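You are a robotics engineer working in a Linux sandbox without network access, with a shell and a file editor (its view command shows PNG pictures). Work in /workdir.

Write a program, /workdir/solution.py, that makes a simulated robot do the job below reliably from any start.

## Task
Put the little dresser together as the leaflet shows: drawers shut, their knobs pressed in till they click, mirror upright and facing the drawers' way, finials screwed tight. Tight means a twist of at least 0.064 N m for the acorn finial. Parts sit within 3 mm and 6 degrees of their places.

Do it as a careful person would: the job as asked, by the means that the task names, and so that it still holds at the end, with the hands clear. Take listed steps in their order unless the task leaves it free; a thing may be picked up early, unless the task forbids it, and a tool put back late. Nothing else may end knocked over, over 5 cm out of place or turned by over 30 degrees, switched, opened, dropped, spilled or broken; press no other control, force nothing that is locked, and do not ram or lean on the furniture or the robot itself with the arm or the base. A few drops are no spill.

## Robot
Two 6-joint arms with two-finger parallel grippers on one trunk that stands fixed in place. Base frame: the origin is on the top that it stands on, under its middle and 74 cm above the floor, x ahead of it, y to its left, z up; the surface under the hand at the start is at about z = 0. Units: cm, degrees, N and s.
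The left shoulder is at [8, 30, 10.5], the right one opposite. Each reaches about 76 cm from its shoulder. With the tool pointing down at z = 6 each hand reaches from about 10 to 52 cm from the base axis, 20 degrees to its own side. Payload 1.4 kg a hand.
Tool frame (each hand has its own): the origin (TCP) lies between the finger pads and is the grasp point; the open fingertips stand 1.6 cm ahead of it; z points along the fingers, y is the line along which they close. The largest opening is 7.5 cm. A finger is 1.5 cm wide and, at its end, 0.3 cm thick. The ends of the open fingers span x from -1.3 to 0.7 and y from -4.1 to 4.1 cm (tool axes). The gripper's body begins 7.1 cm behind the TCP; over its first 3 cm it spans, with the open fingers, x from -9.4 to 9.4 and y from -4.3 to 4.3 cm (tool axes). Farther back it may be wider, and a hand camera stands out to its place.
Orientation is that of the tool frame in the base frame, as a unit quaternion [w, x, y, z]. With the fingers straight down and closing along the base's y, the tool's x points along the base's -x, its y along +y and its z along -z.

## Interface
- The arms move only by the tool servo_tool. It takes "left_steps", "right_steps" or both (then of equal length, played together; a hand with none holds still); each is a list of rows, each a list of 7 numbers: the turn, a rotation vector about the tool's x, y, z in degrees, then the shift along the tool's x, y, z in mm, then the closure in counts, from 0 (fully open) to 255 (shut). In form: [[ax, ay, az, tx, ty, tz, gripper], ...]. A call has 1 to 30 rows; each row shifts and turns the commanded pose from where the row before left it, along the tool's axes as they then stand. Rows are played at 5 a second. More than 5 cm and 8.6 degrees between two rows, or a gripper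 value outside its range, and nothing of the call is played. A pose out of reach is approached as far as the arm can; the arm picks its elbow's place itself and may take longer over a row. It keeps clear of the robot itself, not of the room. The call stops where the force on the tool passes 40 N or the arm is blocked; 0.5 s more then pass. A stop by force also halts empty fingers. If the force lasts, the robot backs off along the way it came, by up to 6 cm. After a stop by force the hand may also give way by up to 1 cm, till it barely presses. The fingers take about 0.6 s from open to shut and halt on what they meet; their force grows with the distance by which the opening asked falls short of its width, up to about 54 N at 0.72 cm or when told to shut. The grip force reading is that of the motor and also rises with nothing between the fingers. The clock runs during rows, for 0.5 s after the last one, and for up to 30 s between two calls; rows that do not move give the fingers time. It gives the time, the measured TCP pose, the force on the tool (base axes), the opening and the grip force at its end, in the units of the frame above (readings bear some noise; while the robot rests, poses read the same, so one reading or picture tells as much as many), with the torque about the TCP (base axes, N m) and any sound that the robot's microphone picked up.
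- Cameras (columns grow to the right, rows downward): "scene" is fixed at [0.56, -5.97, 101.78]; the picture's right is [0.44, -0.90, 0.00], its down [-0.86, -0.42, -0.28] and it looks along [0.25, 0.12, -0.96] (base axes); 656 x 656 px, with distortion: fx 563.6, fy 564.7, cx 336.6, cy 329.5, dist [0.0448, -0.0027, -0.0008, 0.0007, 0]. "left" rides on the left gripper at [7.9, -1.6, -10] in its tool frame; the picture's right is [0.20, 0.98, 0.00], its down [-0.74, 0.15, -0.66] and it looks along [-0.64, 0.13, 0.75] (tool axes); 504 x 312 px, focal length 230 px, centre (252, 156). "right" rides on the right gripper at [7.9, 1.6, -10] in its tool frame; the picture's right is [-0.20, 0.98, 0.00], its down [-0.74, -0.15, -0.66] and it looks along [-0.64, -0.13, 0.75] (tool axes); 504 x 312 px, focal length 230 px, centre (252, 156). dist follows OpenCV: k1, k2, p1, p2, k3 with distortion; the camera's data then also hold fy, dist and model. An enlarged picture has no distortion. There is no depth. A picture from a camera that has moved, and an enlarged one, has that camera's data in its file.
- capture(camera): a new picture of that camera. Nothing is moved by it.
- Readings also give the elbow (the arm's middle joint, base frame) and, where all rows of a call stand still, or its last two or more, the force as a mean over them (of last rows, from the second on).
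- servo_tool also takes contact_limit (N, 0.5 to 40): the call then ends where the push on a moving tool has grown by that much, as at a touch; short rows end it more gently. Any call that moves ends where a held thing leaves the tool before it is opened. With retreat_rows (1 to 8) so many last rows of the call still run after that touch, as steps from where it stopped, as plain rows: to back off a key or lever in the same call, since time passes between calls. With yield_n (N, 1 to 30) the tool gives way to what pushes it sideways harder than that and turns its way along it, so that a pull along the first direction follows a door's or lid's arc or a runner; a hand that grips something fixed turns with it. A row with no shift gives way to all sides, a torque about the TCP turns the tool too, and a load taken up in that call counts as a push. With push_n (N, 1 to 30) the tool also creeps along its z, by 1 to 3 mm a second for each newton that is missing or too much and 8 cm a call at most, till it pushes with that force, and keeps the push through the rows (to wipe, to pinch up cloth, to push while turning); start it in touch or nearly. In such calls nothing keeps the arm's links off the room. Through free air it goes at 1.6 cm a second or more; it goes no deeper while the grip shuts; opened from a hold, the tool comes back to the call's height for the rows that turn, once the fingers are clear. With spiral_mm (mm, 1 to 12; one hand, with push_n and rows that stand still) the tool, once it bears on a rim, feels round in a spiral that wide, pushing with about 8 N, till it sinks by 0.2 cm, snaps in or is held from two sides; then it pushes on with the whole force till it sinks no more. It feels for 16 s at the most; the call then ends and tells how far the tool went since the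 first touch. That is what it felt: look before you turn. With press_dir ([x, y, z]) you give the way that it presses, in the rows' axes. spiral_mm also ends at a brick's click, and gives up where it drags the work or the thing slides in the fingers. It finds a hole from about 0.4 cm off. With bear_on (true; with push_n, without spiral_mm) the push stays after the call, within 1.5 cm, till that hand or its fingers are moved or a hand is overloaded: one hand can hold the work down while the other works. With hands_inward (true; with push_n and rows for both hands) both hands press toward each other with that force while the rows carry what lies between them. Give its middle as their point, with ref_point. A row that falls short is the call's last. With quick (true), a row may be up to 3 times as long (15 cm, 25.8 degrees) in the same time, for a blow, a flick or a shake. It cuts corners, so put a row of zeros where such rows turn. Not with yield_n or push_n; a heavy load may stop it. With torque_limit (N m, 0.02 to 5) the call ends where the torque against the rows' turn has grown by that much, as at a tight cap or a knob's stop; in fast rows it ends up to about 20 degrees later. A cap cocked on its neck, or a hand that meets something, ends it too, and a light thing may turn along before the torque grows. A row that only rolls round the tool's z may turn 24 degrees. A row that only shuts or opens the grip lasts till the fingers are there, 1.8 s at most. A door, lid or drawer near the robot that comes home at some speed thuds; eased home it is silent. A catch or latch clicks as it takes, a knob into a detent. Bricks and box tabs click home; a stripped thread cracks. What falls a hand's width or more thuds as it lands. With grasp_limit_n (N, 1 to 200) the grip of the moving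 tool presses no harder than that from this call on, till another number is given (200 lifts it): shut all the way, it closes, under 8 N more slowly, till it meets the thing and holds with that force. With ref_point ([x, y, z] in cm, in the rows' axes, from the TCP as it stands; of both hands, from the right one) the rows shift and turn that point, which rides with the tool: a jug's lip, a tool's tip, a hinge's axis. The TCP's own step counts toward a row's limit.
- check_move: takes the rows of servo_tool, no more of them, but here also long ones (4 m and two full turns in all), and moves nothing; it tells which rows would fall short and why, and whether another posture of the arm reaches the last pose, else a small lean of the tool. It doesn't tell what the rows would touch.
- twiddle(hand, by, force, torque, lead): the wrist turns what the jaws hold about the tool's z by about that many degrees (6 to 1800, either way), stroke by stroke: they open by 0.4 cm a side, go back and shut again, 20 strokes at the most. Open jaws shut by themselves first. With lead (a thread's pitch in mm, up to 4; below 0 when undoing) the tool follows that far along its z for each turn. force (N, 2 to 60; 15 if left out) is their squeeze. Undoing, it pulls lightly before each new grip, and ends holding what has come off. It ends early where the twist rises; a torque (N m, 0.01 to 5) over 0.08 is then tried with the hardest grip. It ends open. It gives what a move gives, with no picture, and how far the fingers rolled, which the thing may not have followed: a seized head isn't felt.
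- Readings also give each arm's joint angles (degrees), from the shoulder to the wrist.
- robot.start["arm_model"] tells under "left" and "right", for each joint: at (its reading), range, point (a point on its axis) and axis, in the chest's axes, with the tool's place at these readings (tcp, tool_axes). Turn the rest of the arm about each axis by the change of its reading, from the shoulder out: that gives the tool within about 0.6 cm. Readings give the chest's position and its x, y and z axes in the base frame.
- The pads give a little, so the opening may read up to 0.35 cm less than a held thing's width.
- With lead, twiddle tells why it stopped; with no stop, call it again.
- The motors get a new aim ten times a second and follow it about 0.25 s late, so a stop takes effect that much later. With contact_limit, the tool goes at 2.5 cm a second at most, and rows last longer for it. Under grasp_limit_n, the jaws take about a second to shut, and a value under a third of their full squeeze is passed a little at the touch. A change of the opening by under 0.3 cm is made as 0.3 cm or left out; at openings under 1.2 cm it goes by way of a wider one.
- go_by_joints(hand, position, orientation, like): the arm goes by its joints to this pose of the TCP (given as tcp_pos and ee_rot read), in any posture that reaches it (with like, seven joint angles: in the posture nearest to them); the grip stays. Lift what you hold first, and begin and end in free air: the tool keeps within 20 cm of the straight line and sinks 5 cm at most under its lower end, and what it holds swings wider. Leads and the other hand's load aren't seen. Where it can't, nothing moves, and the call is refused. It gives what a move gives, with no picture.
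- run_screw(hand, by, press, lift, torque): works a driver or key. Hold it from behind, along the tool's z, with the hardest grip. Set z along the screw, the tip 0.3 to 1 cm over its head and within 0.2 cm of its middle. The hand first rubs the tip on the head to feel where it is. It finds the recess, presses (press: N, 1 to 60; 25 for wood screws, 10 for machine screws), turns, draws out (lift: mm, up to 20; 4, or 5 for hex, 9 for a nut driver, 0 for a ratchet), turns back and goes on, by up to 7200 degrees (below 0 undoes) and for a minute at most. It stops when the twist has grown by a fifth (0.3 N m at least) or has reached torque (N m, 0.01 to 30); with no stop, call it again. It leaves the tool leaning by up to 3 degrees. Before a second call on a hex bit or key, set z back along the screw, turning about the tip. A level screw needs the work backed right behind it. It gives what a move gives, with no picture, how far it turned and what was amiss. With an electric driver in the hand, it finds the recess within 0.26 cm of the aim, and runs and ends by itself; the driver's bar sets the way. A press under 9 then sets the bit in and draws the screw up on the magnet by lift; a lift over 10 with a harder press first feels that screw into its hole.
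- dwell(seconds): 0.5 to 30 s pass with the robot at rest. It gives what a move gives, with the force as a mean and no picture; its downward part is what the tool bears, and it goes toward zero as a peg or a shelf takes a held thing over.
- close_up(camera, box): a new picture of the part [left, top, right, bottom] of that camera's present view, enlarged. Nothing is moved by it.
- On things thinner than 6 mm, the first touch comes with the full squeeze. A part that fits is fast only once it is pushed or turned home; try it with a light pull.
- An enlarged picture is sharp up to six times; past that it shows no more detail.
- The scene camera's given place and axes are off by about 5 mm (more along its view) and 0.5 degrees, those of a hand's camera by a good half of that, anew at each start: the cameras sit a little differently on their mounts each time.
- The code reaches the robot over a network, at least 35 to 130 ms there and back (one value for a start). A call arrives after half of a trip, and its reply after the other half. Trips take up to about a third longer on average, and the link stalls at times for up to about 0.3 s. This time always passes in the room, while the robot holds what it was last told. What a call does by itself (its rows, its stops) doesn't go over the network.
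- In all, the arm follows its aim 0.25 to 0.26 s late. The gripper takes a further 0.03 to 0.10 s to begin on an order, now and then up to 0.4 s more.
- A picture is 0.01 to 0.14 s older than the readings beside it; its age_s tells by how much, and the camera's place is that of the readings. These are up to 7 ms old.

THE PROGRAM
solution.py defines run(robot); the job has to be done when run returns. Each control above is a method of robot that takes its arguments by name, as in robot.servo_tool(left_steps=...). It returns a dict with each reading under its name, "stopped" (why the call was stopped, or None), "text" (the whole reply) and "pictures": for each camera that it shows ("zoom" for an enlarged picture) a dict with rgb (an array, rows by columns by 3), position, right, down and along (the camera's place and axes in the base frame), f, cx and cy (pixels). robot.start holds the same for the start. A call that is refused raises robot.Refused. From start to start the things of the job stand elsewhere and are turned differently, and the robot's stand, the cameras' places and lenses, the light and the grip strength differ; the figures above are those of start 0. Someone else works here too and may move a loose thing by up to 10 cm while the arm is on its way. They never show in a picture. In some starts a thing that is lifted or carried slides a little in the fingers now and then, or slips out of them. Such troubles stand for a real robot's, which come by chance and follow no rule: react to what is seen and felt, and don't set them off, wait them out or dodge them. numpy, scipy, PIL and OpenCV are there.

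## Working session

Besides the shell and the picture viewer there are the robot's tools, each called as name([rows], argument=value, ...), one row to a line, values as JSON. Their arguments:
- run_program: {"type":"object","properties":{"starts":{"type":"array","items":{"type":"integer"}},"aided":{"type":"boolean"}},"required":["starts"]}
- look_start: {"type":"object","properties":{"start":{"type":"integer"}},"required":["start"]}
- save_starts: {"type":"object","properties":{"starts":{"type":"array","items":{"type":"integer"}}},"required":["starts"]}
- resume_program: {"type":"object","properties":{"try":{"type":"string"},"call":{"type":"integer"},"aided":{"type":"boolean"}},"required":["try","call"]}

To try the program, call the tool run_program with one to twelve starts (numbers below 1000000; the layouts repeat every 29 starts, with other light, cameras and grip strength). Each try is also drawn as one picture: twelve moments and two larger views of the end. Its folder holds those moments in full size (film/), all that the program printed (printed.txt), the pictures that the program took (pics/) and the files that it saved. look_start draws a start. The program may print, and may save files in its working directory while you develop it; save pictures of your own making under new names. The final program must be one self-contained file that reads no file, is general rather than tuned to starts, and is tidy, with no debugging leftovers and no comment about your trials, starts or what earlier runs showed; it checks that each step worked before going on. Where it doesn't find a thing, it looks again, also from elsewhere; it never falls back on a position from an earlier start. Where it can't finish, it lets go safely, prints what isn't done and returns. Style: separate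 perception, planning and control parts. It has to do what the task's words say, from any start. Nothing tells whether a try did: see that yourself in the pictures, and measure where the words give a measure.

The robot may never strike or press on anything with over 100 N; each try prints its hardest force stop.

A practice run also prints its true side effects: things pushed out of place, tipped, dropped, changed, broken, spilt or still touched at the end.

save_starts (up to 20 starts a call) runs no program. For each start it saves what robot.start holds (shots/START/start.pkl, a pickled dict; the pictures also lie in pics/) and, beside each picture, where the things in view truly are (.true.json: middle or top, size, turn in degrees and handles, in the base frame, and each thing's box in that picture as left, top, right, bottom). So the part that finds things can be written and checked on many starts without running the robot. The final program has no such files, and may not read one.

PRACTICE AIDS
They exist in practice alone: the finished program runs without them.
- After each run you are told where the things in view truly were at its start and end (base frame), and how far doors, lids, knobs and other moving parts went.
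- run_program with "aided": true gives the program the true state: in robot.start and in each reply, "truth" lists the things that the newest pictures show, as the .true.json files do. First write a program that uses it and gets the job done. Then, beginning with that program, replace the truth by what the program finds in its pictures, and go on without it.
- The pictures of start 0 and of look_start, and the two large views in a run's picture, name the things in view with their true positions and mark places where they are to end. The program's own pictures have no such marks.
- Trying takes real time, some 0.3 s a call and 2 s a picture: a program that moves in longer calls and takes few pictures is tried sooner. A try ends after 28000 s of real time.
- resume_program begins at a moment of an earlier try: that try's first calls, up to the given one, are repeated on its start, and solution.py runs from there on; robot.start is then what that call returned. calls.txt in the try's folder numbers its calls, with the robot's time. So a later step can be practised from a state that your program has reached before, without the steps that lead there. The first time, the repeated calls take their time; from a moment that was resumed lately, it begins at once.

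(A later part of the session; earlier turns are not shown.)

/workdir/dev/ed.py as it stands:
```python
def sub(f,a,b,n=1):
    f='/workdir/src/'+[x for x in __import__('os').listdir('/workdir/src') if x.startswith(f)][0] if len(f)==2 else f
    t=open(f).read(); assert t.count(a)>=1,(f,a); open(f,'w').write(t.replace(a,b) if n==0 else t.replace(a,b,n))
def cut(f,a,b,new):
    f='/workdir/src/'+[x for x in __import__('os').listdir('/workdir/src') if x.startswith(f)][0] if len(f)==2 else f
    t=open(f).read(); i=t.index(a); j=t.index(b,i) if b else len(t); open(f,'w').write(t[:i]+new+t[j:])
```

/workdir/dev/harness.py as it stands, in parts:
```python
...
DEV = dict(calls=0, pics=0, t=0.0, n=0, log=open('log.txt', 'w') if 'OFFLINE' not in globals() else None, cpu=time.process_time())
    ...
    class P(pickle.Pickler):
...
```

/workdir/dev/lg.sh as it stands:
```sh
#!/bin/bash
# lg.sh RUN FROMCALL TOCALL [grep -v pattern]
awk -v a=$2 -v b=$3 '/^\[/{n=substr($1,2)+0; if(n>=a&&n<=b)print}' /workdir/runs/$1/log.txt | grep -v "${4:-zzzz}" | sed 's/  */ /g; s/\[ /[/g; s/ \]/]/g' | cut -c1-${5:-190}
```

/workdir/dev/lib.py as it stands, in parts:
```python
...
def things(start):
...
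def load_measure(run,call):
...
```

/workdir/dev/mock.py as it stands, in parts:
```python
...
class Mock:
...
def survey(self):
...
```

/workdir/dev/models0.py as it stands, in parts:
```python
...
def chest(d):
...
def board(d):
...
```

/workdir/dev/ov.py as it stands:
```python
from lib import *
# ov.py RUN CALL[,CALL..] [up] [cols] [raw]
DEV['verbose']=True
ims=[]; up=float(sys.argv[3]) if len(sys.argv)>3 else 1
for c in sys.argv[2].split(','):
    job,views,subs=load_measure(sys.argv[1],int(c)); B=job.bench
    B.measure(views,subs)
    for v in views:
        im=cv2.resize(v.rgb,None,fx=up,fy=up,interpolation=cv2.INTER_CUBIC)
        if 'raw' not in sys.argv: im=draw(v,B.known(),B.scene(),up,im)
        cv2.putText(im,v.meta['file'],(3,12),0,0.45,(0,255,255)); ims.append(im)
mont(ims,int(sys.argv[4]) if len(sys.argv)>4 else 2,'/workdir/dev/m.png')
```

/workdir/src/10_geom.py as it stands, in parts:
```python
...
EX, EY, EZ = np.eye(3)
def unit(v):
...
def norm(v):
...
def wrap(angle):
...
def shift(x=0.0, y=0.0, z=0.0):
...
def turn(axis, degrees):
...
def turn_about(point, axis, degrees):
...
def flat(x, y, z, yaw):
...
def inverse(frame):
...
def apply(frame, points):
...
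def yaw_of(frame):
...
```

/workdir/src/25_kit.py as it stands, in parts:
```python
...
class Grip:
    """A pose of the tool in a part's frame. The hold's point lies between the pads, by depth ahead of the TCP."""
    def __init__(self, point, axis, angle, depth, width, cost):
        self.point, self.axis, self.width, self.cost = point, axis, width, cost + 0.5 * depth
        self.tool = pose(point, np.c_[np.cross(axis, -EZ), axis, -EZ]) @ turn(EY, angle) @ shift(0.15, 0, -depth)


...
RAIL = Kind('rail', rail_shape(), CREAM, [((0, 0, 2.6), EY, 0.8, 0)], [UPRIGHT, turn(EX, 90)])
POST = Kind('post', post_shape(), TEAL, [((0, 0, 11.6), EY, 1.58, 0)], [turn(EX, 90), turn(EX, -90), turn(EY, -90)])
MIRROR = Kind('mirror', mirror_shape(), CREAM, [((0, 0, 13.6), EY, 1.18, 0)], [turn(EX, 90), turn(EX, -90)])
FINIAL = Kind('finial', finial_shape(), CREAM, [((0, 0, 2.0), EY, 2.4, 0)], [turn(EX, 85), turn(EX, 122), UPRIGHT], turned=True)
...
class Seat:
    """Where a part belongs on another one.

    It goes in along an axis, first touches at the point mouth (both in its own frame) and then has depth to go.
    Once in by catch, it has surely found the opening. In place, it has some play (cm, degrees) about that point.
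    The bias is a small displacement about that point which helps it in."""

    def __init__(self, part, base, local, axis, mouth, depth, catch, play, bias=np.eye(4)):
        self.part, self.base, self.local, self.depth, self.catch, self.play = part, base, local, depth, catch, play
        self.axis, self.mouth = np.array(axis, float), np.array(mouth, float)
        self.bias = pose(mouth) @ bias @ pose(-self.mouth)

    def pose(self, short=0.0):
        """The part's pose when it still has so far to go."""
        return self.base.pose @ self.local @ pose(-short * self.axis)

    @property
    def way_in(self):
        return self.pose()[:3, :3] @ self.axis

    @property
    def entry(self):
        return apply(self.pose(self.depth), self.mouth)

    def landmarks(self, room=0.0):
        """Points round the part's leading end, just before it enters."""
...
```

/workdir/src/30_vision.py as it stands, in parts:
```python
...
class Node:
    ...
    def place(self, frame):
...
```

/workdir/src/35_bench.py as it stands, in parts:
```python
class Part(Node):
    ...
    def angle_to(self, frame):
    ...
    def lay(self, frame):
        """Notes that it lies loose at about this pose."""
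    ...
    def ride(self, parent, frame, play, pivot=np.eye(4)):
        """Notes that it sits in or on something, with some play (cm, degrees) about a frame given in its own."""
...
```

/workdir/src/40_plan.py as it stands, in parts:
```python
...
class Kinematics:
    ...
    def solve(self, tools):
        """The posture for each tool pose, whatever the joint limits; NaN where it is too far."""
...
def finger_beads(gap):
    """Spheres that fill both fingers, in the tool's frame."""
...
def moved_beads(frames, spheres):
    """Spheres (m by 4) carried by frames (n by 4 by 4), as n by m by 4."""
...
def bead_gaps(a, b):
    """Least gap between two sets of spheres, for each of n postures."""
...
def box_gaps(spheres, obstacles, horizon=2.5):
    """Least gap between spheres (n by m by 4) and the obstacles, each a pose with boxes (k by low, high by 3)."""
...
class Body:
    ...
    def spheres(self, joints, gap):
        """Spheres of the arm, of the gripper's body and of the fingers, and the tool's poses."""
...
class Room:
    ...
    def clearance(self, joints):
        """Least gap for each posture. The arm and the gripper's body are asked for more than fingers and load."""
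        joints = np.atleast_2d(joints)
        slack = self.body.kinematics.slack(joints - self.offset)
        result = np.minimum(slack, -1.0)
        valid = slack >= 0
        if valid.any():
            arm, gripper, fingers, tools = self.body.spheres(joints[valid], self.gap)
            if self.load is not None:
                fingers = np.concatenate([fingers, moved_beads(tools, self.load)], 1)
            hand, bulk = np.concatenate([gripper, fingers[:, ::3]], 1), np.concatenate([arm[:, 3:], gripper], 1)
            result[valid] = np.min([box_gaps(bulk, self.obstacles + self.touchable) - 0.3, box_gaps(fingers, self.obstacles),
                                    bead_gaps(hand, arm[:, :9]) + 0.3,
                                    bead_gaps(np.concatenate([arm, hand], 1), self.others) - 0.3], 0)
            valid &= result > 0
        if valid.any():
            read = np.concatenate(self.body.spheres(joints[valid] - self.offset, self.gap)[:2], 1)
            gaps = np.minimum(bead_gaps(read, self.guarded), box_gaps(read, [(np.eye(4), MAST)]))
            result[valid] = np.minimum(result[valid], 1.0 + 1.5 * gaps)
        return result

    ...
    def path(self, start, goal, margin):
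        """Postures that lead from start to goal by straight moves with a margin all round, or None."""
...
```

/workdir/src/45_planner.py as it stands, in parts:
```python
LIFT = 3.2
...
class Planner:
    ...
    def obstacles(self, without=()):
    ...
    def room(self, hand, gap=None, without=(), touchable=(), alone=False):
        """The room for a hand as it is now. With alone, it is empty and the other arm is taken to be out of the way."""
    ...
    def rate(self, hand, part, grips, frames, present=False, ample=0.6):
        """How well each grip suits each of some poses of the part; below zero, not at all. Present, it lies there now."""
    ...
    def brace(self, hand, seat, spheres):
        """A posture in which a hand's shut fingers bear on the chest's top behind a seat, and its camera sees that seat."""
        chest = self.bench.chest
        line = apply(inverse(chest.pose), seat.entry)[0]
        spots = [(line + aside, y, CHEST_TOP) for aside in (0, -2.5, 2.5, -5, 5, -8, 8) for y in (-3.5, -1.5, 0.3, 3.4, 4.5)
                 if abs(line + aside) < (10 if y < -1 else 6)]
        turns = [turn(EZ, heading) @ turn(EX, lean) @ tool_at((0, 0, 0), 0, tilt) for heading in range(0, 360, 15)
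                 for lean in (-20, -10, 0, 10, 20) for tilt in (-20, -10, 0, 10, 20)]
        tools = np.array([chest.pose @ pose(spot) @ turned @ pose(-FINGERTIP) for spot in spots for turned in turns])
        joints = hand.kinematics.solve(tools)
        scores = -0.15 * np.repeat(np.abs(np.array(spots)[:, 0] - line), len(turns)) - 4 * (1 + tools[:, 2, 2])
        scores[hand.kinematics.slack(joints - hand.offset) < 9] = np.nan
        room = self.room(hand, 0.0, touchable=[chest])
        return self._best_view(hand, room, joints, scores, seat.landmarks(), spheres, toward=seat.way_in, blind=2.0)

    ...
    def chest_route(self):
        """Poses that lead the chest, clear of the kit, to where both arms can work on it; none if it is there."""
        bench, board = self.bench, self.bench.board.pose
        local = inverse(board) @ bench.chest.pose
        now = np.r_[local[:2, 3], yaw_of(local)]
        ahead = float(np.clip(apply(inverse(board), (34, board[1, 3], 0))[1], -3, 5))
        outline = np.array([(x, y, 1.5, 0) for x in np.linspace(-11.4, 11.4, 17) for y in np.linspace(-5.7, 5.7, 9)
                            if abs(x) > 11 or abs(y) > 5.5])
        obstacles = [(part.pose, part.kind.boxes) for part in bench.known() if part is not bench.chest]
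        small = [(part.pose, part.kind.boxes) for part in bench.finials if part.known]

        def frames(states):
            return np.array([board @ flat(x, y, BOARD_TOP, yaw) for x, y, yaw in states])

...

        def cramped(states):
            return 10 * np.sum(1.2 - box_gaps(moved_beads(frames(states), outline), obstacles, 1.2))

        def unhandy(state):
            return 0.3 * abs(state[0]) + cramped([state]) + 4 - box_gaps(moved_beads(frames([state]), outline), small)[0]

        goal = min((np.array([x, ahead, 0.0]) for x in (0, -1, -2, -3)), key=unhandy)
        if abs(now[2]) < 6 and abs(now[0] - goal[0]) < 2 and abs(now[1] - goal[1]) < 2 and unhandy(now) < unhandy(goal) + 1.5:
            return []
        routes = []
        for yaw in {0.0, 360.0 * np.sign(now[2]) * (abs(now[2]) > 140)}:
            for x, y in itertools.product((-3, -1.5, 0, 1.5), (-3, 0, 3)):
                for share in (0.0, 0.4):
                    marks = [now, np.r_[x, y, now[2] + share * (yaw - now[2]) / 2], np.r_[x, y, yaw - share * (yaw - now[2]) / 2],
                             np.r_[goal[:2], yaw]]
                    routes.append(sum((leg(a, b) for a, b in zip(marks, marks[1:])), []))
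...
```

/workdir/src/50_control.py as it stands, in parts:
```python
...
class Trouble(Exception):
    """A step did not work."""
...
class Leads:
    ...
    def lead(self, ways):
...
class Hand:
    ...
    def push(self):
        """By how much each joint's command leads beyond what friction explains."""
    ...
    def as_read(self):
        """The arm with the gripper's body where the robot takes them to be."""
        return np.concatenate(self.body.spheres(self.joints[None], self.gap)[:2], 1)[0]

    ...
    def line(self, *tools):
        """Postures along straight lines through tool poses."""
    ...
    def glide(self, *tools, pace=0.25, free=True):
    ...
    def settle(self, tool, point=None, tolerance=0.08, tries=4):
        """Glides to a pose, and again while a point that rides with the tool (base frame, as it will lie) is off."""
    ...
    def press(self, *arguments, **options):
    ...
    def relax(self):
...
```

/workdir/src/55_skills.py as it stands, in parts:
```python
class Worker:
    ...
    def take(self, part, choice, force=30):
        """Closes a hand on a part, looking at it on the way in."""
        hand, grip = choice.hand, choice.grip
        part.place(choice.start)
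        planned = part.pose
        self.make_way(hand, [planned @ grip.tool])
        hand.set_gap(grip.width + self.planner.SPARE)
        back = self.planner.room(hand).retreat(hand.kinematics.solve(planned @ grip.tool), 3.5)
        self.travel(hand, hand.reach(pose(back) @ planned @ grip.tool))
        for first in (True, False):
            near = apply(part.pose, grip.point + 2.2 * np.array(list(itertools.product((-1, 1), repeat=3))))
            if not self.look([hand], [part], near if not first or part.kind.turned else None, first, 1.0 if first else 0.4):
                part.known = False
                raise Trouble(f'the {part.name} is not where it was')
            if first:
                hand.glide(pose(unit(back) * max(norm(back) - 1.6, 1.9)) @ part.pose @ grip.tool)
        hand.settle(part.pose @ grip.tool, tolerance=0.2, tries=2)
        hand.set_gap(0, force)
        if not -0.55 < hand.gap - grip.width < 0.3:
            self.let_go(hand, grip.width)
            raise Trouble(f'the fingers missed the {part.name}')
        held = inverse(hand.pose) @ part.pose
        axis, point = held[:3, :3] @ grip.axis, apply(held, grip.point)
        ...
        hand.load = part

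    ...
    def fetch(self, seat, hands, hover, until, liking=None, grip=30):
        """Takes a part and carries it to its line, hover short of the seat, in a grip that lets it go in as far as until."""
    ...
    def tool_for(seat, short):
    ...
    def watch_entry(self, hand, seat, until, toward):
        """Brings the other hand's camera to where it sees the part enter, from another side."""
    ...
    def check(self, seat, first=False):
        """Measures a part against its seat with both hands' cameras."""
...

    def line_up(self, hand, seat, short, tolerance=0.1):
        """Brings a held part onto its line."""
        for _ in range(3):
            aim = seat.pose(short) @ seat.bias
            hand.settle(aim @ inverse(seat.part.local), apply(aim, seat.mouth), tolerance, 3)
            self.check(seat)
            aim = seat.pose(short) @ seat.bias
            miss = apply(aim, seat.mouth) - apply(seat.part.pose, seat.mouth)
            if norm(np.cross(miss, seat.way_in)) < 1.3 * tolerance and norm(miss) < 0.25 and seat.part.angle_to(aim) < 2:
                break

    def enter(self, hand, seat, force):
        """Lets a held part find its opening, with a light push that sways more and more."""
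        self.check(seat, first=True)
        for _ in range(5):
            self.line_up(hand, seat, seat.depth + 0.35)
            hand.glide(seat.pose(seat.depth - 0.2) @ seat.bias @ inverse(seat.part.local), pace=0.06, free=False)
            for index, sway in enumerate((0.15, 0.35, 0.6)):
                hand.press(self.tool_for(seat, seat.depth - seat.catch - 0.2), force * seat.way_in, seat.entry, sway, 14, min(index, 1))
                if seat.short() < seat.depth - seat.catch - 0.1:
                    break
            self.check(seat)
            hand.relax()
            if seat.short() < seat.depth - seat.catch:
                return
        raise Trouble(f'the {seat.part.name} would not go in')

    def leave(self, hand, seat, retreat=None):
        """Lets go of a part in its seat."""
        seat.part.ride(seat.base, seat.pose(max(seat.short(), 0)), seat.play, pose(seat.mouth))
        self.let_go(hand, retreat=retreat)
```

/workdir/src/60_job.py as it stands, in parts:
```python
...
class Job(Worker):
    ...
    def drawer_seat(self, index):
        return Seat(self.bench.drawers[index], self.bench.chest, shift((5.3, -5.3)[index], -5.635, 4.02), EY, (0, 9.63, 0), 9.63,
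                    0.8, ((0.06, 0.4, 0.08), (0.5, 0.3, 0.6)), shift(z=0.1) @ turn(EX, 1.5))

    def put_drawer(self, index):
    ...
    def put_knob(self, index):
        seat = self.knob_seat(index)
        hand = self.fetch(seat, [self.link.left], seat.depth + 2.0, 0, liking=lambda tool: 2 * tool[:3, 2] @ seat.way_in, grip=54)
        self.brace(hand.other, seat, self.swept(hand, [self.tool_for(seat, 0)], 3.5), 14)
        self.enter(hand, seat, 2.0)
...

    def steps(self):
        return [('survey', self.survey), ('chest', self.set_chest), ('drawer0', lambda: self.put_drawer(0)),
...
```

```bash
cd /workdir/dev; cat > t21.py <<'E'
from mock import *
def rng(ok):
    a=[5*i for i in range(72) if ok[i]]; out=[]
    for v in a:
        v=v
        if out and v==out[-1][1]+5: out[-1][1]=v
        else: out.append([v,v])
    return ','.join('%d..%d'%(wrap(a),wrap(b)) for a,b in out) or '-'
def show(P,h,part,holds,frames,present):
    out=[]
    for point,axis,width in holds:
        for sign in (1,-1):
            G=[Grip(np.array(point,float),sign*axis,a,d,width,0) for a in range(0,360,5) for d in (0.3,0.7,1.25)]
            r=np.min([P.rate(h,part,G,[f],p)[:,0] for f,p in zip(frames,present)],0).reshape(72,3).max(1)>0
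            out.append(rng(r))
    return ' | '.join(out)
if __name__=='__main__':
  PH=[((0,0,11.6),EY,1.58),((0,0,13.7),EY,1.58),((0,0,13.7),EX,1.58),((0,0,5.8),EY,1.58),((0,0,5.8),EX,1.58)]
  MH=[((0,0,13.6),EY,1.18),((3.5,0,13.0),EY,1.18),((-3.5,0,13.0),EY,1.18)]
  for st in [int(a) for a in sys.argv[1:]]:
    DEV['st']=st; job=Job(Mock(st)); DEV['job']=job; job.survey(); B=job.bench; P=job.planner; L,R=job.link.hands
    print('start',st,'board',B.board.pose[:3,3],yaw_of(B.board.pose))
    B.chest.lay(flat(35,B.board.pose[1,3],0.6,-90))
    for part in B.drawers+B.knobs+[B.rail]+B.finials: part.known=False
    for name,seat,hover,holds in (('p0',Seat(B.posts[0],B.chest,flat(-8.8,2.07,6.6,0),-EZ,(0,0,0),2.0,0.5,None),3.5,PH),
       ('p1',Seat(B.posts[1],B.chest,flat(8.8,2.07,6.6,180),-EZ,(0,0,0),2.0,0.5,None),3.5,PH),
       ('mir',Seat(B.mirror,B.chest,shift(0,2.11,10.58),-EZ,(0,-0.04,7.52),2.95,0.5,None),4.2,MH)):
        part=seat.part
        for h in (R,L):
            print(name,h.side[0],'take',show(P,h,part,holds,[part.pose,shift(z=LIFT)@part.pose],[True,False]))
            print(name,h.side[0],'put ',show(P,h,part,holds,[seat.pose(hover),seat.pose()],[False,False]))
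        part.ride(seat.base,seat.pose(),(0.1,0.1))
E
python3 t21.py 17 5; python3 - <<'E'
import sys; sys.path.insert(0,'/workdir/dev')
from lib import *
for s in range(20):
    t=[t for t in things(s) if 'board' in t['name']][0]; print(s,t['centre'][:2],t['yaw'],end='; ')
E
```

```text
start 17 board [30.5 -1.3  0. ] -91.0
p0 r take 10..20 | 0..0,-50..-5 | - | -50..-10 | - | -60..-15 | - | 20..30 | 20..60 | 20..20,-65..-60
p0 r put  - | -85..-40 | - | -95..-45 | - | -95..-50 | - | -60..-30 | - | -95..-30
p0 l take -90..-25 | - | -95..-30 | - | - | - | -65..-55 | - | 25..35 | -60..-60
p0 l put  -90..-35 | 25..70 | -95..-40 | 30..70 | - | -95..-30 | -90..-15 | 15..70 | - | -95..-10
p1 r take - | - | - | - | -50..-15 | - | 25..40 | 20..60 | 20..20 | -
p1 r put  -55..-35 | 25..50 | -65..-45 | 35..65 | -95..-30 | - | -35..-15 | 5..20 | -95..-10 | -
p1 l take - | -90..-40 | - | -95..-45 | - | - | - | -65..-55 | - | -
p1 l put  - | -75..-70 | - | -80..-70,-45..-45 | -95..-55 | - | - | -60..-55,-30..-30 | -95..-40 | -
mir r take 20..30 | - | - | - | 5..25 | -55..-10
mir r put  - | -90..-50 | 40..55 | -95..-50 | - | -55..-50
mir l take - | - | -65..-60 | - | - | -
mir l put  -90..-50 | - | -55..-50 | - | -95..-50 | -
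start 5 board [34.5 -0.4  0. ] -92.0
p0 r take 5..20 | 0..0,-50..-5 | 10..30 | -60..-10 | 35..55 | -85..-10 | - | 20..25 | 35..65 | 20..20,-65..-60
p0 r put  - | -85..-40 | - | -95..-45 | - | -95..-50 | - | -60..-30 | - | -95..-35
p0 l take -90..-30 | - | -95..-30 | - | 50..55 | -85..-65 | -65..-55 | - | 20..40 | -65..-60
p0 l put  -90..-35 | 25..75 | -90..-40 | 30..75 | - | -95..-30 | -90..-15 | 15..75 | - | -95..-10
p1 r take 0..0,-30..-5 | 10..30 | - | - | -85..-10 | 50..50 | 25..40 | 20..60 | -65..-60 | -
p1 r put  -90..-35 | 25..50 | -90..-40 | 35..65 | -95..-30 | - | -70..-15 | 10..15 | -95..-10 | -
p1 l take - | -90..-40 | - | -95..-45 | - | - | - | -65..-55 | - | -
p1 l put  - | -75..-70,-40..-40 | - | -80..-70,-45..-45 | -95..-55 | - | - | -60..-55,-30..-30 | -95..-35 | -
mir r take 25..40 | - | - | - | 10..25 | -60..-15
mir r put  - | -90..-50 | - | -95..-50 | - | -55..-50
mir l take - | - | -65..-65 | - | - | -
mir l put  -90..-50 | - | -55..-50 | - | -95..-50 | -
0 [28.7, 3.8] -90.0; 1 [30.6, 4.1] -90.0; 2 [30.0, 2.5] -90.0; 3 [35.4, 0.9] -89.0; 4 [30.4, 6.2] -91.0; 5 [34.5, -0.4] -92.0; 6 [30.0, 5.5] -90.0; 7 [30.0, 5.5] -90.0; 8 [30.0, 5.5] -90.0; 9 [32.5, 5.0] -93.0; 10 [31.8, 1.1] -91.0; 11 [33.5, 2.1] -85.0; 12 [30.0, 2.1] -91.0; 13 [30.7, 6.1] -91.0; 14 [30.0, 5.5] -90.0; 15 [29.5, 5.8] -89.0; 16 [30.0, 5.5] -90.0; 17 [30.5, -1.3] -91.0; 18 [30.0, 5.5] -90.0; 19 [33.6, -1.3] -93.0; 
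```

```bash
cd /workdir/dev; python3 - <<'E'
from ed import *
sub('45',"(34, board[1, 3], 0))[1], -3, 5))","(35, board[1, 3], 0))[1], -3, 7))")
sub('45',"abs(now[1] - goal[1]) < 2 and","-0.8 < now[1] - goal[1] < 2 and")
sub('60',"seat.depth + 2.0, 0, liking","seat.depth + 1.6, 0, liking")
sub('55',"hand.settle(part.pose @ grip.tool, tolerance=0.2, tries=2)","hand.settle(part.pose @ grip.tool, tolerance=0.12 if part.kind.turned else 0.2, tries=3)")
E
python3 mock.py 0 5 2>&1 | grep -v "TIGHT.* 0.3 " | cut -c1-200; cd ..; python3 dev/build.py last=knob1
```

```text
0 [17 33s] TIGHT right -0.2 ['travel', 'brace', 'put_drawer']
[69 150s] TIGHT left 0.2 ['travel', 'take', 'take', 'fetch']
[111 245s] TIGHT left 0.2 ['travel', 'take', 'take', 'fetch']
[133 296s] end pics 62 cpu 4 wall 4
5 [130 290s] end pics 62 cpu 5 wall 5
```

run_program(starts=[0,5])

```text
start 0: the program ran to its end; ended at 86 s after 53 calls; force stops 0; side effects: mini chest is still touched; mini drawer0 is still touched; picture: runs/022_start0/film.png
truly, at the start (base frame, cm): little teal chest middle [26.8, 3.8, 4.9], turned -90.0 degrees; little drawer middle [21.5, 24.2, 2.8], turned -90.0 degrees; little drawer middle [35.0, 24.3, 2.8], turned -90.0 degrees; scalloped rail middle [26.4, -19.7, 2.4], turned -90.0 degrees; mirror post middle [19.3, -14.3, 8.4], turned -90.0 degrees; mirror post middle [19.4, -20.3, 8.4], turned 90.0 degrees; arched mirror middle [34.4, -19.7, 7.8], turned -90.0 degrees; brass drawer knob middle [20.7, 35.3, 2.4], turned -90.0 degrees; brass drawer knob middle [28.7, 35.3, 2.4], turned -90.0 degrees; acorn finial middle [16.5, -26.1, 1.8], turned 158.0 degrees; acorn finial middle [29.7, -29.8, 1.8], turned 124.0 degrees; yellow t-shirt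 middle [58.9, 20.6, 3.5], its own corners (two of the hem, then the upper outer ends) [[61.3, 14.6, 0.1], [56.6, 19.7, 0.1], [60.0, 31.2, 0.1], [62.8, 23.0, 0.1]], the middle of its top edge [61.0, 22.2, 7.7], 17% lying open; dresser leaflet middle [58.4, -11.0, 13.3], turned -90.0 degrees; dresser project board middle [28.7, 3.8, 1.4], turned -90.0 degrees
truly, at the end (base frame, cm): little teal chest middle [35.1, 3.8, 4.9], turned -90.0 degrees; little drawer middle [29.9, -1.5, 4.7], turned -90.0 degrees; little drawer middle [35.0, 24.3, 2.8], turned -90.0 degrees; scalloped rail middle [26.4, -19.7, 2.4], turned -90.0 degrees; mirror post middle [19.3, -14.3, 8.4], turned -90.0 degrees; mirror post middle [19.4, -20.3, 8.4], turned 90.0 degrees; arched mirror middle [34.4, -19.7, 7.8], turned -90.0 degrees; brass drawer knob middle [20.8, 35.3, 2.4], turned -90.0 degrees; brass drawer knob middle [28.8, 35.3, 2.4], turned -90.0 degrees; acorn finial middle [16.5, -26.1, 1.8], turned 158.0 degrees; dresser project board middle [28.7, 3.8, 1.4], turned -90.0 degrees; dresser leaflet middle [58.4, -11.0, 13.3], turned -90.0 degrees; yellow t-shirt middle [58.9, 20.6, 3.5], its own corners (two of the hem, then the upper outer ends) [[61.3, 14.6, 0.1], [56.6, 19.7, 0.1], [60.0, 31.2, 0.1], [62.8, 23.0, 0.1]], the middle of its top edge [61.0, 22.2, 7.7], 17% lying open
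[52 86s] FAILED drawer0 Blocked('a move was cut short: the arm would meet the other arm')
[52 86s] end pics 17 cpu 9 wall 135

start 5: the program ran to its end; ended at 275 s after 176 calls; force stops 0; side effects: none; picture: runs/022_start5/film.png
truly, at the start (base frame, cm): little teal chest middle [31.2, 1.8, 4.9], turned -84.0 degrees; little drawer middle [28.0, 20.3, 2.8], turned -92.0 degrees; little drawer middle [41.5, 19.9, 2.8], turned -92.0 degrees; scalloped rail middle [31.3, -23.7, 2.4], turned -92.0 degrees; mirror post middle [24.4, -18.1, 8.4], turned -92.0 degrees; mirror post middle [23.4, -23.6, 8.3], turned 88.0 degrees; arched mirror middle [39.3, -24.0, 7.8], turned -92.0 degrees; brass drawer knob middle [27.8, 31.4, 2.4], turned -92.0 degrees; brass drawer knob middle [35.7, 31.2, 2.4], turned -92.0 degrees; acorn finial middle [17.8, -29.3, 1.3], turned -119.0 degrees; acorn finial middle [30.7, -37.2, 1.3], turned -106.0 degrees; yellow t-shirt middle [63.9, 15.6, 3.5], its own corners (two of the hem, then the upper outer ends) [[66.3, 9.6, 0.1], [61.6, 14.7, 0.1], [65.0, 26.2, 0.1], [67.8, 18.0, 0.1]], the middle of its top edge [66.0, 17.2, 7.7], 17% lying open; dresser project board middle [34.5, -0.4, 1.4], turned -92.0 degrees; dresser leaflet middle [63.0, -14.7, 13.3], turned -89.0 degrees; armchair leaflet middle [49.5, -26.6, -21.2], turned 0.0 degrees
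truly, at the end (base frame, cm): little teal chest middle [35.1, -0.1, 4.9], turned -93.0 degrees; little drawer middle [33.5, -5.3, 4.6], turned -93.0 degrees; little drawer middle [34.0, 5.2, 4.6], turned -93.0 degrees; scalloped rail middle [31.3, -23.7, 2.4], turned -92.0 degrees; mirror post middle [24.5, -18.0, 8.4], turned -92.0 degrees; mirror post middle [23.4, -23.5, 8.3], turned 88.0 degrees; arched mirror middle [39.3, -24.0, 7.8], turned -92.0 degrees; brass drawer knob middle [27.8, 31.4, 2.4], turned -92.0 degrees; brass drawer knob middle [35.8, 31.2, 2.4], turned -92.0 degrees; acorn finial middle [17.8, -29.3, 1.3], turned -113.0 degrees; acorn finial middle [30.7, -37.2, 1.3], turned -106.0 degrees; dresser project board middle [34.5, -0.3, 1.4], turned -92.0 degrees; yellow t-shirt middle [63.9, 15.6, 3.5], its own corners (two of the hem, then the upper outer ends) [[66.3, 9.6, 0.1], [61.6, 14.7, 0.1], [65.0, 26.2, 0.1], [67.8, 18.0, 0.1]], the middle of its top edge [66.0, 17.2, 7.7], 17% lying open; dresser leaflet middle [63.0, -14.7, 13.3], turned -89.0 degrees
[176 275s] FAILED knob0 Trouble('the fingers missed the knob')
[176 275s] end pics 64 cpu 19 wall 523
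```

```bash
cd /workdir; dev/lg.sh 022_start0 36 60 'measure'; echo; dev/lg.sh 022_start5 150 180
```

```text
[37 69s] glide right want [0.17 -0.41 5.59 -5.43 1.35 -0.15] left [-0.13 -0.17 0.75 -0.08 -0.33 0.16] err [-0.15 -0.3 -0.32]
[38 72s] press right [-0. -0. -14.] () moved [-0.05 -0.32 -0.39] turned [-0.1 -0.4 -0.]
[42 72s] check drawer in -1.73 aside [-0.32 -0. -0.42] turn [-0.4 0.6 -0.5]
[43 74s] glide left want [1.11 0.57 -1.37 -0.42 1.62 -0.6] left [0.05 0.3 -0.25 0.48 0.08 -0.46] err [0.05 0.12 -0.04]
[45 74s] check drawer in -0.45 aside [0.05 -0. 0.17] turn [1.5 -0.5 0.4]
[46 76s] glide left want [0.87 0.69 -0.74 0.53 0.15 -1.32] left [0.35 0.2 -0.18 -0.08 -0.15 -0.4] err [0.21 -0.04 -0.06]
[47 80s] press left [1.5 -0. 0.] (0.15, 14, 0) moved [1.18 -0.18 0.02] turned [-0.2 -0.7 0.3]
[49 80s] check drawer in 1.31 aside [0.05 -0. 0.05] turn [0.5 0. 0.5]
[51 84s] glide left want [3.49 1.89 -2.91 1.06 -0.47 -4.01] left [-0.11 0.17 -0.36 0.19 -0.08 -0.46] err [-0.01 -0.11 0.04]
[52 86s] REPLY ['left hand out of reach, approached as far as the arm can: row 7 (row 7: the arm would meet the other arm; short by 0.3 cm and 0.0 degrees)'] None []
[52 86s] AIM ANEW left [0.92 0.77 -1.25 0.15 0. -1.6] -> [0.31 0.14 -0.25 0. 0. -0.89]
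[52 86s] FAILED drawer0 Blocked('a move was cut short: the arm would meet the other arm')
[52 86s] Traceback (most recent call last):
[52 86s] end pics 17 cpu 9 wall 135

[150 233s] glide left want [-5.86 -2.02 1.95 1.65 2.03 5.95] left [0.55 0.62 -0.12 0.06 -0. -0.04] err [0.24 0.14 -0.23]
[151 235s] gap left 0 15 -> 0.0 44.6
[152 237s] glide left want [0.36 2.3 5.72 -7.54 -0.15 -0.24] left [0.09 -0.51 -0.38 0.48 -0.14 -0.14] err [0.03 -0.03 0.38]
[153 241s] glide left want [7.06 2.88 -3.63 -2.01 -2.17 -7.21] left [-0.18 -0.12 0.4 -0.25 -0.1 0.41] err [-0.17 0.01 -0.14]
[154 243s] press left [3. -0.1 0.] () moved [-0.03 -0.36 -0.03] turned [-0.6 -0.5 -0.2]
[159 244s] measure 4 drawer ev 0.80/380 mv 0.17/0.2 chest ev 0.75/544 mv 0.04/0.1 hands 0.07/0.2 0.02/0.0 cpu 0.5
[159 244s] check drawer in 9.61 aside [-0.01 0. 0.12] turn [-0.2 -0.1 0.1]
[160 248s] glide left want [-2.17 -2.96 -2.9 7.2 0.72 2.53] left [0.03 0.18 -0.12 0.18 0.21 0.49] err [0.02 0.06 -0.03]
[162 251s] glide right want [0. 0.56 -5.48 4.92 0. -0.] left [0.03 -0.05 -0.72 -0.08 0.5 0.02] err [0.1 0.28 0.47]
[162 251s] == knob0
[162 251s] take knob left z [0.77 -0.02 -0.64] x [-0.64 0.02 -0.77] depth 1.25 score 4.51
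[163 252s] gap left 3.4 None -> 3.4 0.1
[165 261s] travel left to [30.83 31.61 5.74] q [7. -40. 69. -79. -6. -5.] left [-0.46 1.19 0.03 -0.36 0.02 -0.19] cpu 0.4
[167 261s] measure 2 knob ev 0.77/224 mv 0.07/0.6 hands 0.51/1.1 0.00/0.0 cpu 0.4
[168 264s] glide left want [0.41 8.92 -0.1 -7.46 -0.63 -0.] left [-0.04 -2.06 -0.16 0.58 -0.23 -0.07] err [0.13 -0.07 0.83]
[169 264s] measure 1 knob ev 0.76/111 mv 0.02/0.1 hands 0.11/0.2 0.00/0.0 cpu 0.1
[170 266s] glide left want [-0.73 5.31 -0.08 -6.73 0.45 0.37] left [-0.23 0.02 -0.21 -0.09 0.01 0.18] err [0.14 -0.11 0.15]
[171 268s] glide left want [-0.23 0.02 -0.21 -0.09 0.01 0.18] left [-0.26 0.25 -0.09 -0.34 0.15 -0.03] err [0.14 -0.07 0.04]
[172 269s] glide left want [-0.26 0.25 -0.09 -0.34 0.15 -0.03] left [-0.16 -0.44 -0.11 -0.05 0.13 -0.02] err [0.14 -0.02 0.28]
[173 270s] gap left 0 54 -> 2.56 58.5
[175 272s] gap left 3.4 None -> 3.46 0.1
[176 275s] glide left want [1.43 -12.35 -0.81 13.28 -1.08 -0.96] left [0.5 1.93 -0.18 -0.02 -0.12 -0.1] err [-0.09 0.18 -0.64]
[176 275s] FAILED knob0 Trouble('the fingers missed the knob')
[176 275s] Traceback (most recent call last):
[176 275s] end pics 64 cpu 19 wall 523
```

```bash
cd /workdir/dev; python3 ov.py 022_start5 167,169 1.45 2; ls ../runs/022_start5/film
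```

```text
[0 0s]   measure 2 knob ev 0.77/224 mv 0.07/0.6 hands 0.51/1.1 0.00/0.0 cpu 0.9
[0 0s]   measure 1 knob ev 0.76/111 mv 0.02/0.1 hands 0.11/0.2 0.00/0.0 cpu 0.2
00_0s.png
01_21s.png
02_38s.png
03_56s.png
04_72s.png
05_91s.png
06_118s.png
07_141s.png
08_168s.png
09_203s.png
10_237s.png
11_275s.png
```

View /workdir/dev/m.png

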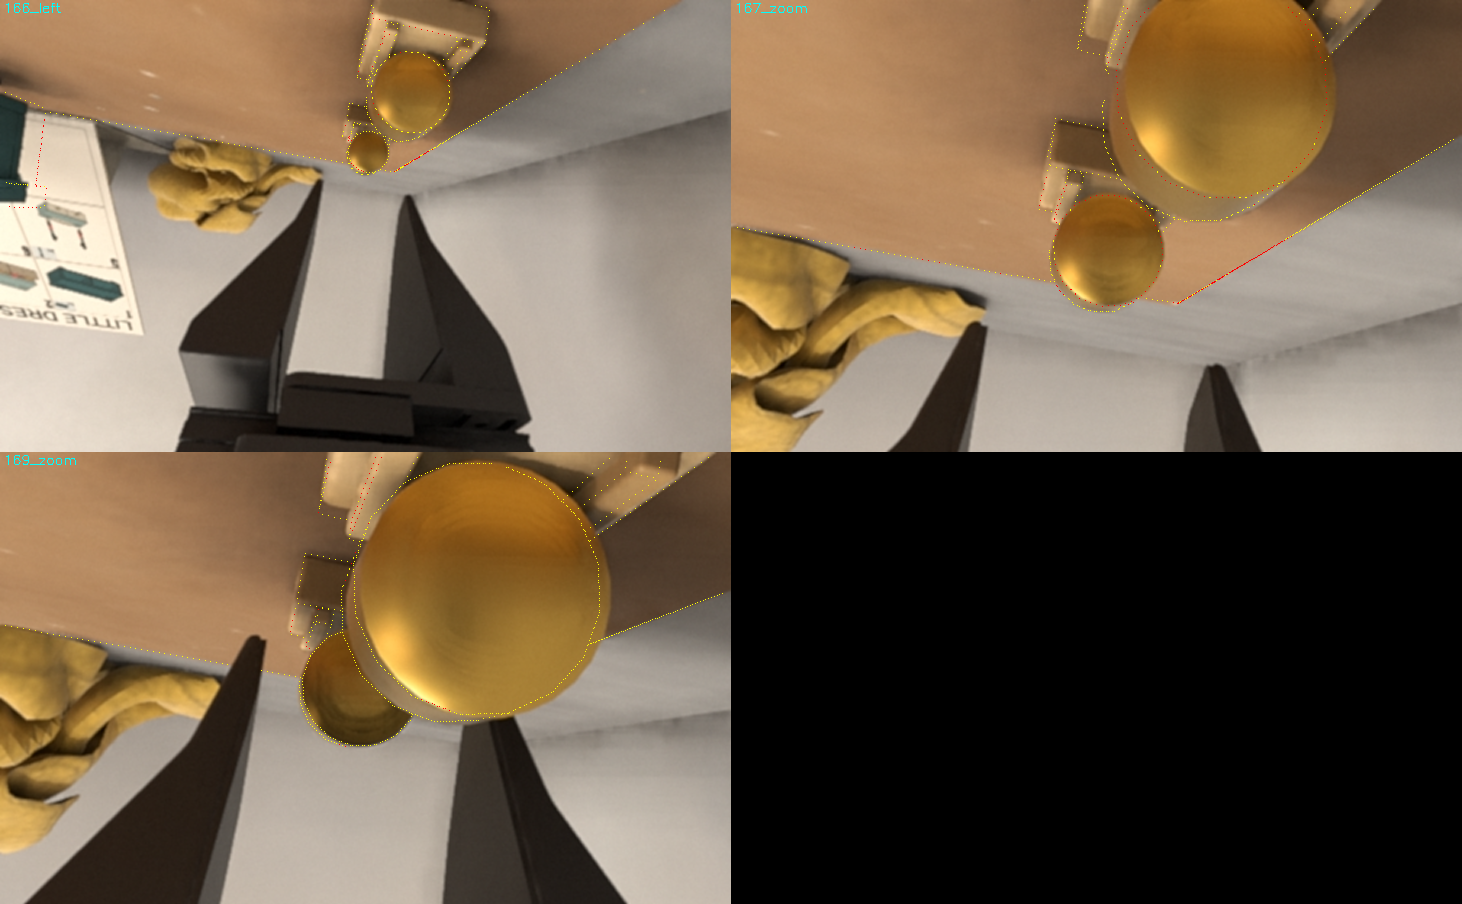

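```bash
cd /workdir/dev; tail -8 ../runs/022_start0/calls.txt | cut -c1-300; cat > t22.py <<'E'
from lib import *
job,views,subs=load_measure('022_start0',49); L,R=job.link.hands; B=job.bench
seat=job.drawer_seat(0)
print(R.joints,R.offset,R.push,L.offset)
Rc=R.kinematics.solve(R.command)
for short in (6,4.5,3.5,3):
    q=L.kinematics.solve(job.tool_for(seat,short))-L.offset+L.leads.lead(np.array([1,1,-1,1,-1,-1]))
    for nm,qr in (('read',R.joints),('cmd',Rc)):
        a=L.body.spheres(q[None],L.gap)[:3]; b=R.body.spheres(qr[None],R.gap)[:3]
        print(short,nm,q.round(0),[[float(bead_gaps(x,y[0]).round(1)[0]) for y in b] for x in a])
print(R.pose.round(2)); print(job.tool_for(seat,3.3).round(2))
E
python3 t22.py; cat t18.py | head -40
```

```text
45 74.3 s close_up
46 76.4 s servo_tool
47 80.0 s servo_tool
48 80.1 s close_up
49 80.2 s close_up
50 81.5 s servo_tool
51 83.7 s servo_tool
52 85.7 s servo_tool
[ 30.   19.7   3.7 -42.2  14.5 -79.5] [ 0.74 -0.45 -0.07  1.23 -0.12  2.84] [ 0.    3.05  2.91  4.04 -4.86  0.38] [-1.39 -1.07  1.79 -0.26  1.26  4.  ]
6 read [-63.  30.  -8. -22.  -2. -30.] [[2.7, 5.0, 10.2], [9.6, 5.9, 7.9], [14.8, 8.5, 9.9]]
6 cmd [-63.  30.  -8. -22.  -2. -30.] [[1.5, 5.4, 11.7], [8.2, 2.9, 6.5], [11.5, 5.3, 7.5]]
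4.5 read [-62.  32. -10. -21.  -2. -32.] [[1.9, 3.6, 8.9], [8.3, 4.8, 6.4], [13.8, 7.1, 8.4]]
4.5 cmd [-62.  32. -10. -21.  -2. -32.] [[0.4, 3.9, 10.8], [6.8, 2.1, 5.1], [10.4, 4.2, 6.0]]
3.5 read [-60.  33. -12. -21.  -2. -33.] [[1.2, 2.5, 8.2], [7.4, 4.0, 5.4], [13.2, 6.3, 7.5]]
3.5 cmd [-60.  33. -12. -21.  -2. -33.] [[-0.2, 2.9, 10.3], [5.9, 1.7, 4.3], [9.6, 3.2, 5.0]]
3 read [-60.  34. -13. -20.  -2. -34.] [[0.9, 1.9, 7.8], [7.0, 3.5, 4.9], [12.9, 5.8, 7.0]]
3 cmd [-60.  34. -13. -20.  -2. -34.] [[-0.5, 2.4, 10.1], [5.4, 1.5, 3.8], [9.3, 2.7, 4.6]]
[[-0.73  0.67  0.13 37.53]
 [ 0.66  0.66  0.37 -1.63]
 [ 0.16  0.36 -0.92  9.77]
 [ 0.    0.    0.    1.  ]]
[[ 0.01  1.   -0.   25.13]
 [ 1.   -0.01  0.01 -1.22]
 [ 0.01 -0.01 -1.    5.46]
 [ 0.    0.    0.    1.  ]]
from lib import *
import collections
out,kl,kr=pickle.load(open('/workdir/runs/020_start0/probe.pkl','rb'))
KL=Kinematics.__new__(Kinematics); KL.__dict__=kl; KR=Kinematics.__new__(Kinematics); KR.__dict__=kr
BL,BR=Body(KL,-1.6),Body(KR,1.6)
def group(i): return 'base' if i<3 else 'upper' if i<9 else 'elbow' if i<11 else 'fore' if i<17 else 'wrist' if i<21 else 'plate' if i<46 else 'motor' if i<49 else 'stick' if i<54 else 'cam' if i<55 else 'finger'
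ev=[]
for o in out:
    m=re.search(r'row (\d+): ([^;]*); short by ([\d.]+) cm',o['text'])
    if not m: o['n']=31; continue
    n=int(m[1]); o['n']=n; a,b=o['Q'][n-1],o['Q'][n]; L=distance(KL.forward(a),KL.forward(b))[0]
    o['why']=m[2]; o['q']=a+(b-a)*np.clip(1-float(m[3])/L,0,1); o['len']=L; o['short']=float(m[3]); ev.append(o)
if __name__=='__main__':
  print(collections.Counter(o['why'] for o in ev)); print(np.histogram([o['short']/o['len'] for o in ev],np.arange(0,1.3,0.1))[0])
  res=collections.defaultdict(list)
  for o in ev:
    A=np.concatenate(BL.spheres(o['q'][None],o['gap'])[:3],1)[0]
    if 'other' in o['why']:
        B=np.concatenate(BR.spheres(o['other'][None],o['ogap'])[:3],1)[0]
        D=np.linalg.norm(A[:,None,:3]-B[None,:,:3],axis=2)-A[:,None,3]-B[None,:,3]; i,j=np.unravel_index(D.argmin(),D.shape)
        res['other',tuple(sorted((group(i),group(j))))].append(D.min())
    elif 'body' in o['why']:
        g=[box_gaps(A[None,i:i+1],[(np.eye(4),MAST)],20)[0] for i in range(len(A))]; i=int(np.argmin(g[3:]))+3
        res['body',group(i)].append(g[i])
    else:
        res[o['why'],''].append(bead_gaps(A[None,21:],A[None,:9])[0])
  for k,v in sorted(res.items()): print(k,len(v),np.sort(v).round(1)[np.linspace(0,len(v)-1,min(len(v),9)).astype(int)])
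```

View /workdir/runs/022_start0/film/11_86s.png

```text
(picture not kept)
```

```bash
cd /workdir/dev; python3 - <<'E'
from ed import *
# guard: commanded posture too, more margin for a brace
sub('50','''        """The arm with the gripper's body where the robot takes them to be."""
        return np.concatenate(self.body.spheres(self.joints[None], self.gap)[:2], 1)[0]''',
'''        """The arm with the gripper's body where the robot takes them to be, and where they are commanded."""
        postures = np.array([self.joints] + [self.kinematics.solve(self.command)] * bool(self.push.any()))
        return np.concatenate(self.body.spheres(postures, self.gap)[:2], 1).reshape(-1, 4)''')
sub('40','''            gaps = np.minimum(bead_gaps(read, self.guarded), box_gaps''','''            gaps = np.minimum(bead_gaps(read, self.guarded) - 0.5, box_gaps''')
sub('45','''        room = self.room(hand, 0.0, touchable=[chest])
''','''        room, spheres = self.room(hand, 0.0, touchable=[chest]), (spheres[0], spheres[1] + (0, 0, 0, 2.0))
''')
# grips
sub('25',"@ turn(EY, angle) @ shift(0.15, 0, -depth)","@ turn(EY, angle) @ shift(0.3 - 0.3 * depth, 0, -depth)")
sub('25',"[((0, 0, 11.6), EY, 1.58, 0)], [turn(EX, 90), turn(EX, -90), turn(EY, -90)])",
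 "[((0, 0, 11.6), EY, 1.58, 0), ((0, 0, 13.6), EY, 1.58, 0.1), ((0, 0, 13.7), EX, 1.58, 0.3)],\n            [turn(EX, 90), turn(EX, -90), turn(EY, -90)])")
sub('25',"[((0, 0, 13.6), EY, 1.18, 0)], [turn(EX, 90), turn(EX, -90)])",
 "[((x, 0, 13.6 - 0.05 * x * x), EY, 1.18, 0.15 * abs(x)) for x in (0, -1.5, 1.5, -2.5, 2.5, -3.5, 3.5)],\n              [turn(EX, 90), turn(EX, -90)])")
cut('25','''    Once in by catch, it has surely''','''    def pose(self, short=0.0):''','''    Once in by catch, it has surely found the opening. In place, it has some play (cm, degrees) about that point.
    It is offered with a lean (a rotation vector, degrees) and shifted by offset. If it leans so that a corner leads,
    that corner is set into the opening and then drawn against its walls, by twice the offset."""

    def __init__(self, part, base, local, axis, mouth, depth, catch, play, lean=(0, 0, 0), offset=(0, 0, 0), cornered=False):
        self.part, self.base, self.local, self.depth, self.catch, self.play = part, base, local, depth, catch, play
        self.axis, self.mouth, self.offset = np.array(axis, float), np.array(mouth, float), np.array(offset, float)
        self.lean, self.cornered = turn_about(mouth, lean, norm(lean)), cornered

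    def offered(self, short, share=1.0):
        """The part's pose with its lean and a share of its offset."""
        return self.pose(short) @ pose(share * self.offset) @ self.lean

''')
cut('55','''    def line_up(''','''    def leave(''','''    def line_up(self, hand, seat, short, tolerance=0.1):
        """Brings a held part onto its line."""
        for _ in range(3):
            aim = seat.offered(short)
            hand.settle(aim @ inverse(seat.part.local), apply(aim, seat.mouth), tolerance, 3)
            self.check(seat)
            aim = seat.offered(short)
            miss = apply(aim, seat.mouth) - apply(seat.part.pose, seat.mouth)
            if norm(np.cross(miss, seat.way_in)) < 1.3 * tolerance and norm(miss) < 0.25 and seat.part.angle_to(aim) < 2:
                break

    def enter(self, hand, seat, force):
        """Lets a held part find its opening, with a light push that sways more and more."""
        self.check(seat, first=True)
        for _ in range(5):
            self.line_up(hand, seat, seat.depth + 0.35 + 0.2 * seat.cornered)
            hand.glide(seat.offered(seat.depth - 0.2) @ inverse(seat.part.local), pace=0.06, free=False)
            if seat.cornered:
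                drawing = seat.way_in - 0.3 * seat.pose()[:3, :3] @ unit(seat.offset)
                hand.press(seat.offered(seat.depth - 0.3, -1) @ inverse(seat.part.local), force * drawing, seat.entry, 0, 12, 0.5)
                self.check(seat)
            for index, sway in enumerate((0.15, 0.35, 0.6)):
                hand.press(self.tool_for(seat, seat.depth - seat.catch - 0.2), force * seat.way_in, seat.entry, sway, 14,
                           min(index + seat.cornered, 1))
                if seat.short() < seat.depth - seat.catch - 0.1:
                    break
            self.check(seat)
            hand.relax()
            if seat.short() < seat.depth - seat.catch:
                return
        raise Trouble(f'the {seat.part.name} would not go in')

    def push_home(self, hand, seat, forces):
        """Pushes a held part on, harder and harder, until it is seen in its place."""
        hand.glide(self.tool_for(seat, 0), pace=0.08, free=False)
        before = 0
        for force in forces:
            hand.press(self.tool_for(seat, -0.05), force * seat.way_in, seat.entry, 0.15, 10, before / force)
            before = force
            self.check(seat)
            if seat.short() < 0.1:
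                break
        hand.relax()
        if seat.short() > 0.25:
            raise Trouble(f'the {seat.part.name} would not go home')

''')
sub('55','''        hand.settle(part.pose @ grip.tool, tolerance=0.12 if part.kind.turned else 0.2, tries=3)
''','''        hand.settle(part.pose @ grip.tool, tolerance=0.15 if part.kind.turned else 0.2, tries=2)
        for rise in (0.1, 0.2, 0.3):
            if box_gaps(moved_beads(hand.pose[None], finger_beads(grip.width)), self.planner.obstacles([part]))[0] < 0.1:
                hand.glide(shift(z=rise) @ part.pose @ grip.tool)
''')
sub('60',"shift(z=0.1) @ turn(EX, 1.5))","(1.5, 0, 0), (0, 0, 0.1))")
cut('60','''    def steps(self):''',None,'''    def rail_seat(self):
        return Seat(self.bench.rail, self.bench.chest, shift(0, 2.07, 6.6), -EZ, (0, 0, 0), 0.8, 0.4,
                    ((0.05, 0.05, 0.1), (3.0, 0.5, 0.4)), (6, 2, 0), (-0.15, 0.12, 0), True)

    def put_rail(self):
        seat = self.rail_seat()
        hand = self.fetch(seat, self.link.hands, seat.depth + 2.0, 0)
        self.watch_entry(hand, seat, 0, None)
        self.enter(hand, seat, 2.0)
        self.push_home(hand, seat, (3, 8, 14, 20, 27))
        self.leave(hand, seat)
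        self.check(seat)

    def post_seat(self, index):
        return Seat(self.bench.posts[index], self.bench.chest, flat((-8.8, 8.8)[index], 2.07, 6.56, 180 * index), -EZ, (0, 0, 0), 2.03, 0.5,
                    ((0.03, 0.03, 0.15), (1.0, 1.0, 1.5)), (4, 4, 0), (-0.12, 0.12, 0), True)

    def put_post(self, index):
        seat = self.post_seat(index)
        hand = self.fetch(seat, self.link.hands, seat.depth + 1.6, 0, grip=54)
        self.watch_entry(hand, seat, 0, None)
        self.enter(hand, seat, 2.0)
        self.push_home(hand, seat, (3, 8, 14, 20, 27))
        self.leave(hand, seat)
        self.check(seat)

    def steps(self):
        return [('survey', self.survey), ('chest', self.set_chest), ('drawer0', lambda: self.put_drawer(0)),
                ('drawer1', lambda: self.put_drawer(1)), ('knob0', lambda: self.put_knob(0)), ('knob1', lambda: self.put_knob(1)),
                ('rail', self.put_rail), ('post0', lambda: self.put_post(0)), ('post1', lambda: self.put_post(1))]
''')
E
cat > skip.py <<'E'
_steps=Job.steps
Job.steps=lambda self:[s for s in _steps(self) if not s[0].startswith(('drawer','knob'))]
E
python3 mock.py 0 5 17 2>&1 | grep -v "TIGHT.* 0.3 " | cut -c1-200
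```

```text
0 [17 33s] FAILED drawer0 Trouble('there is no room to hold the chest down')
[17 33s] end pics 5 cpu 1 wall 1
5 [18 42s] FAILED drawer0 Trouble('there is no room to hold the chest down')
[18 42s] end pics 5 cpu 1 wall 1
17 [18 38s] TIGHT right -0.1 ['travel', 'brace', 'put_drawer']
[158 360s] TIGHT left -0.0 ['settle', 'line_up', 'enter', 'put_post']
[159 362s] TIGHT left -0.3 ['enter', 'put_post']
[191 440s] TIGHT left 0.2 ['let_go', 'leave', 'put_post']
[192 443s] end pics 104 cpu 8 wall 8
```

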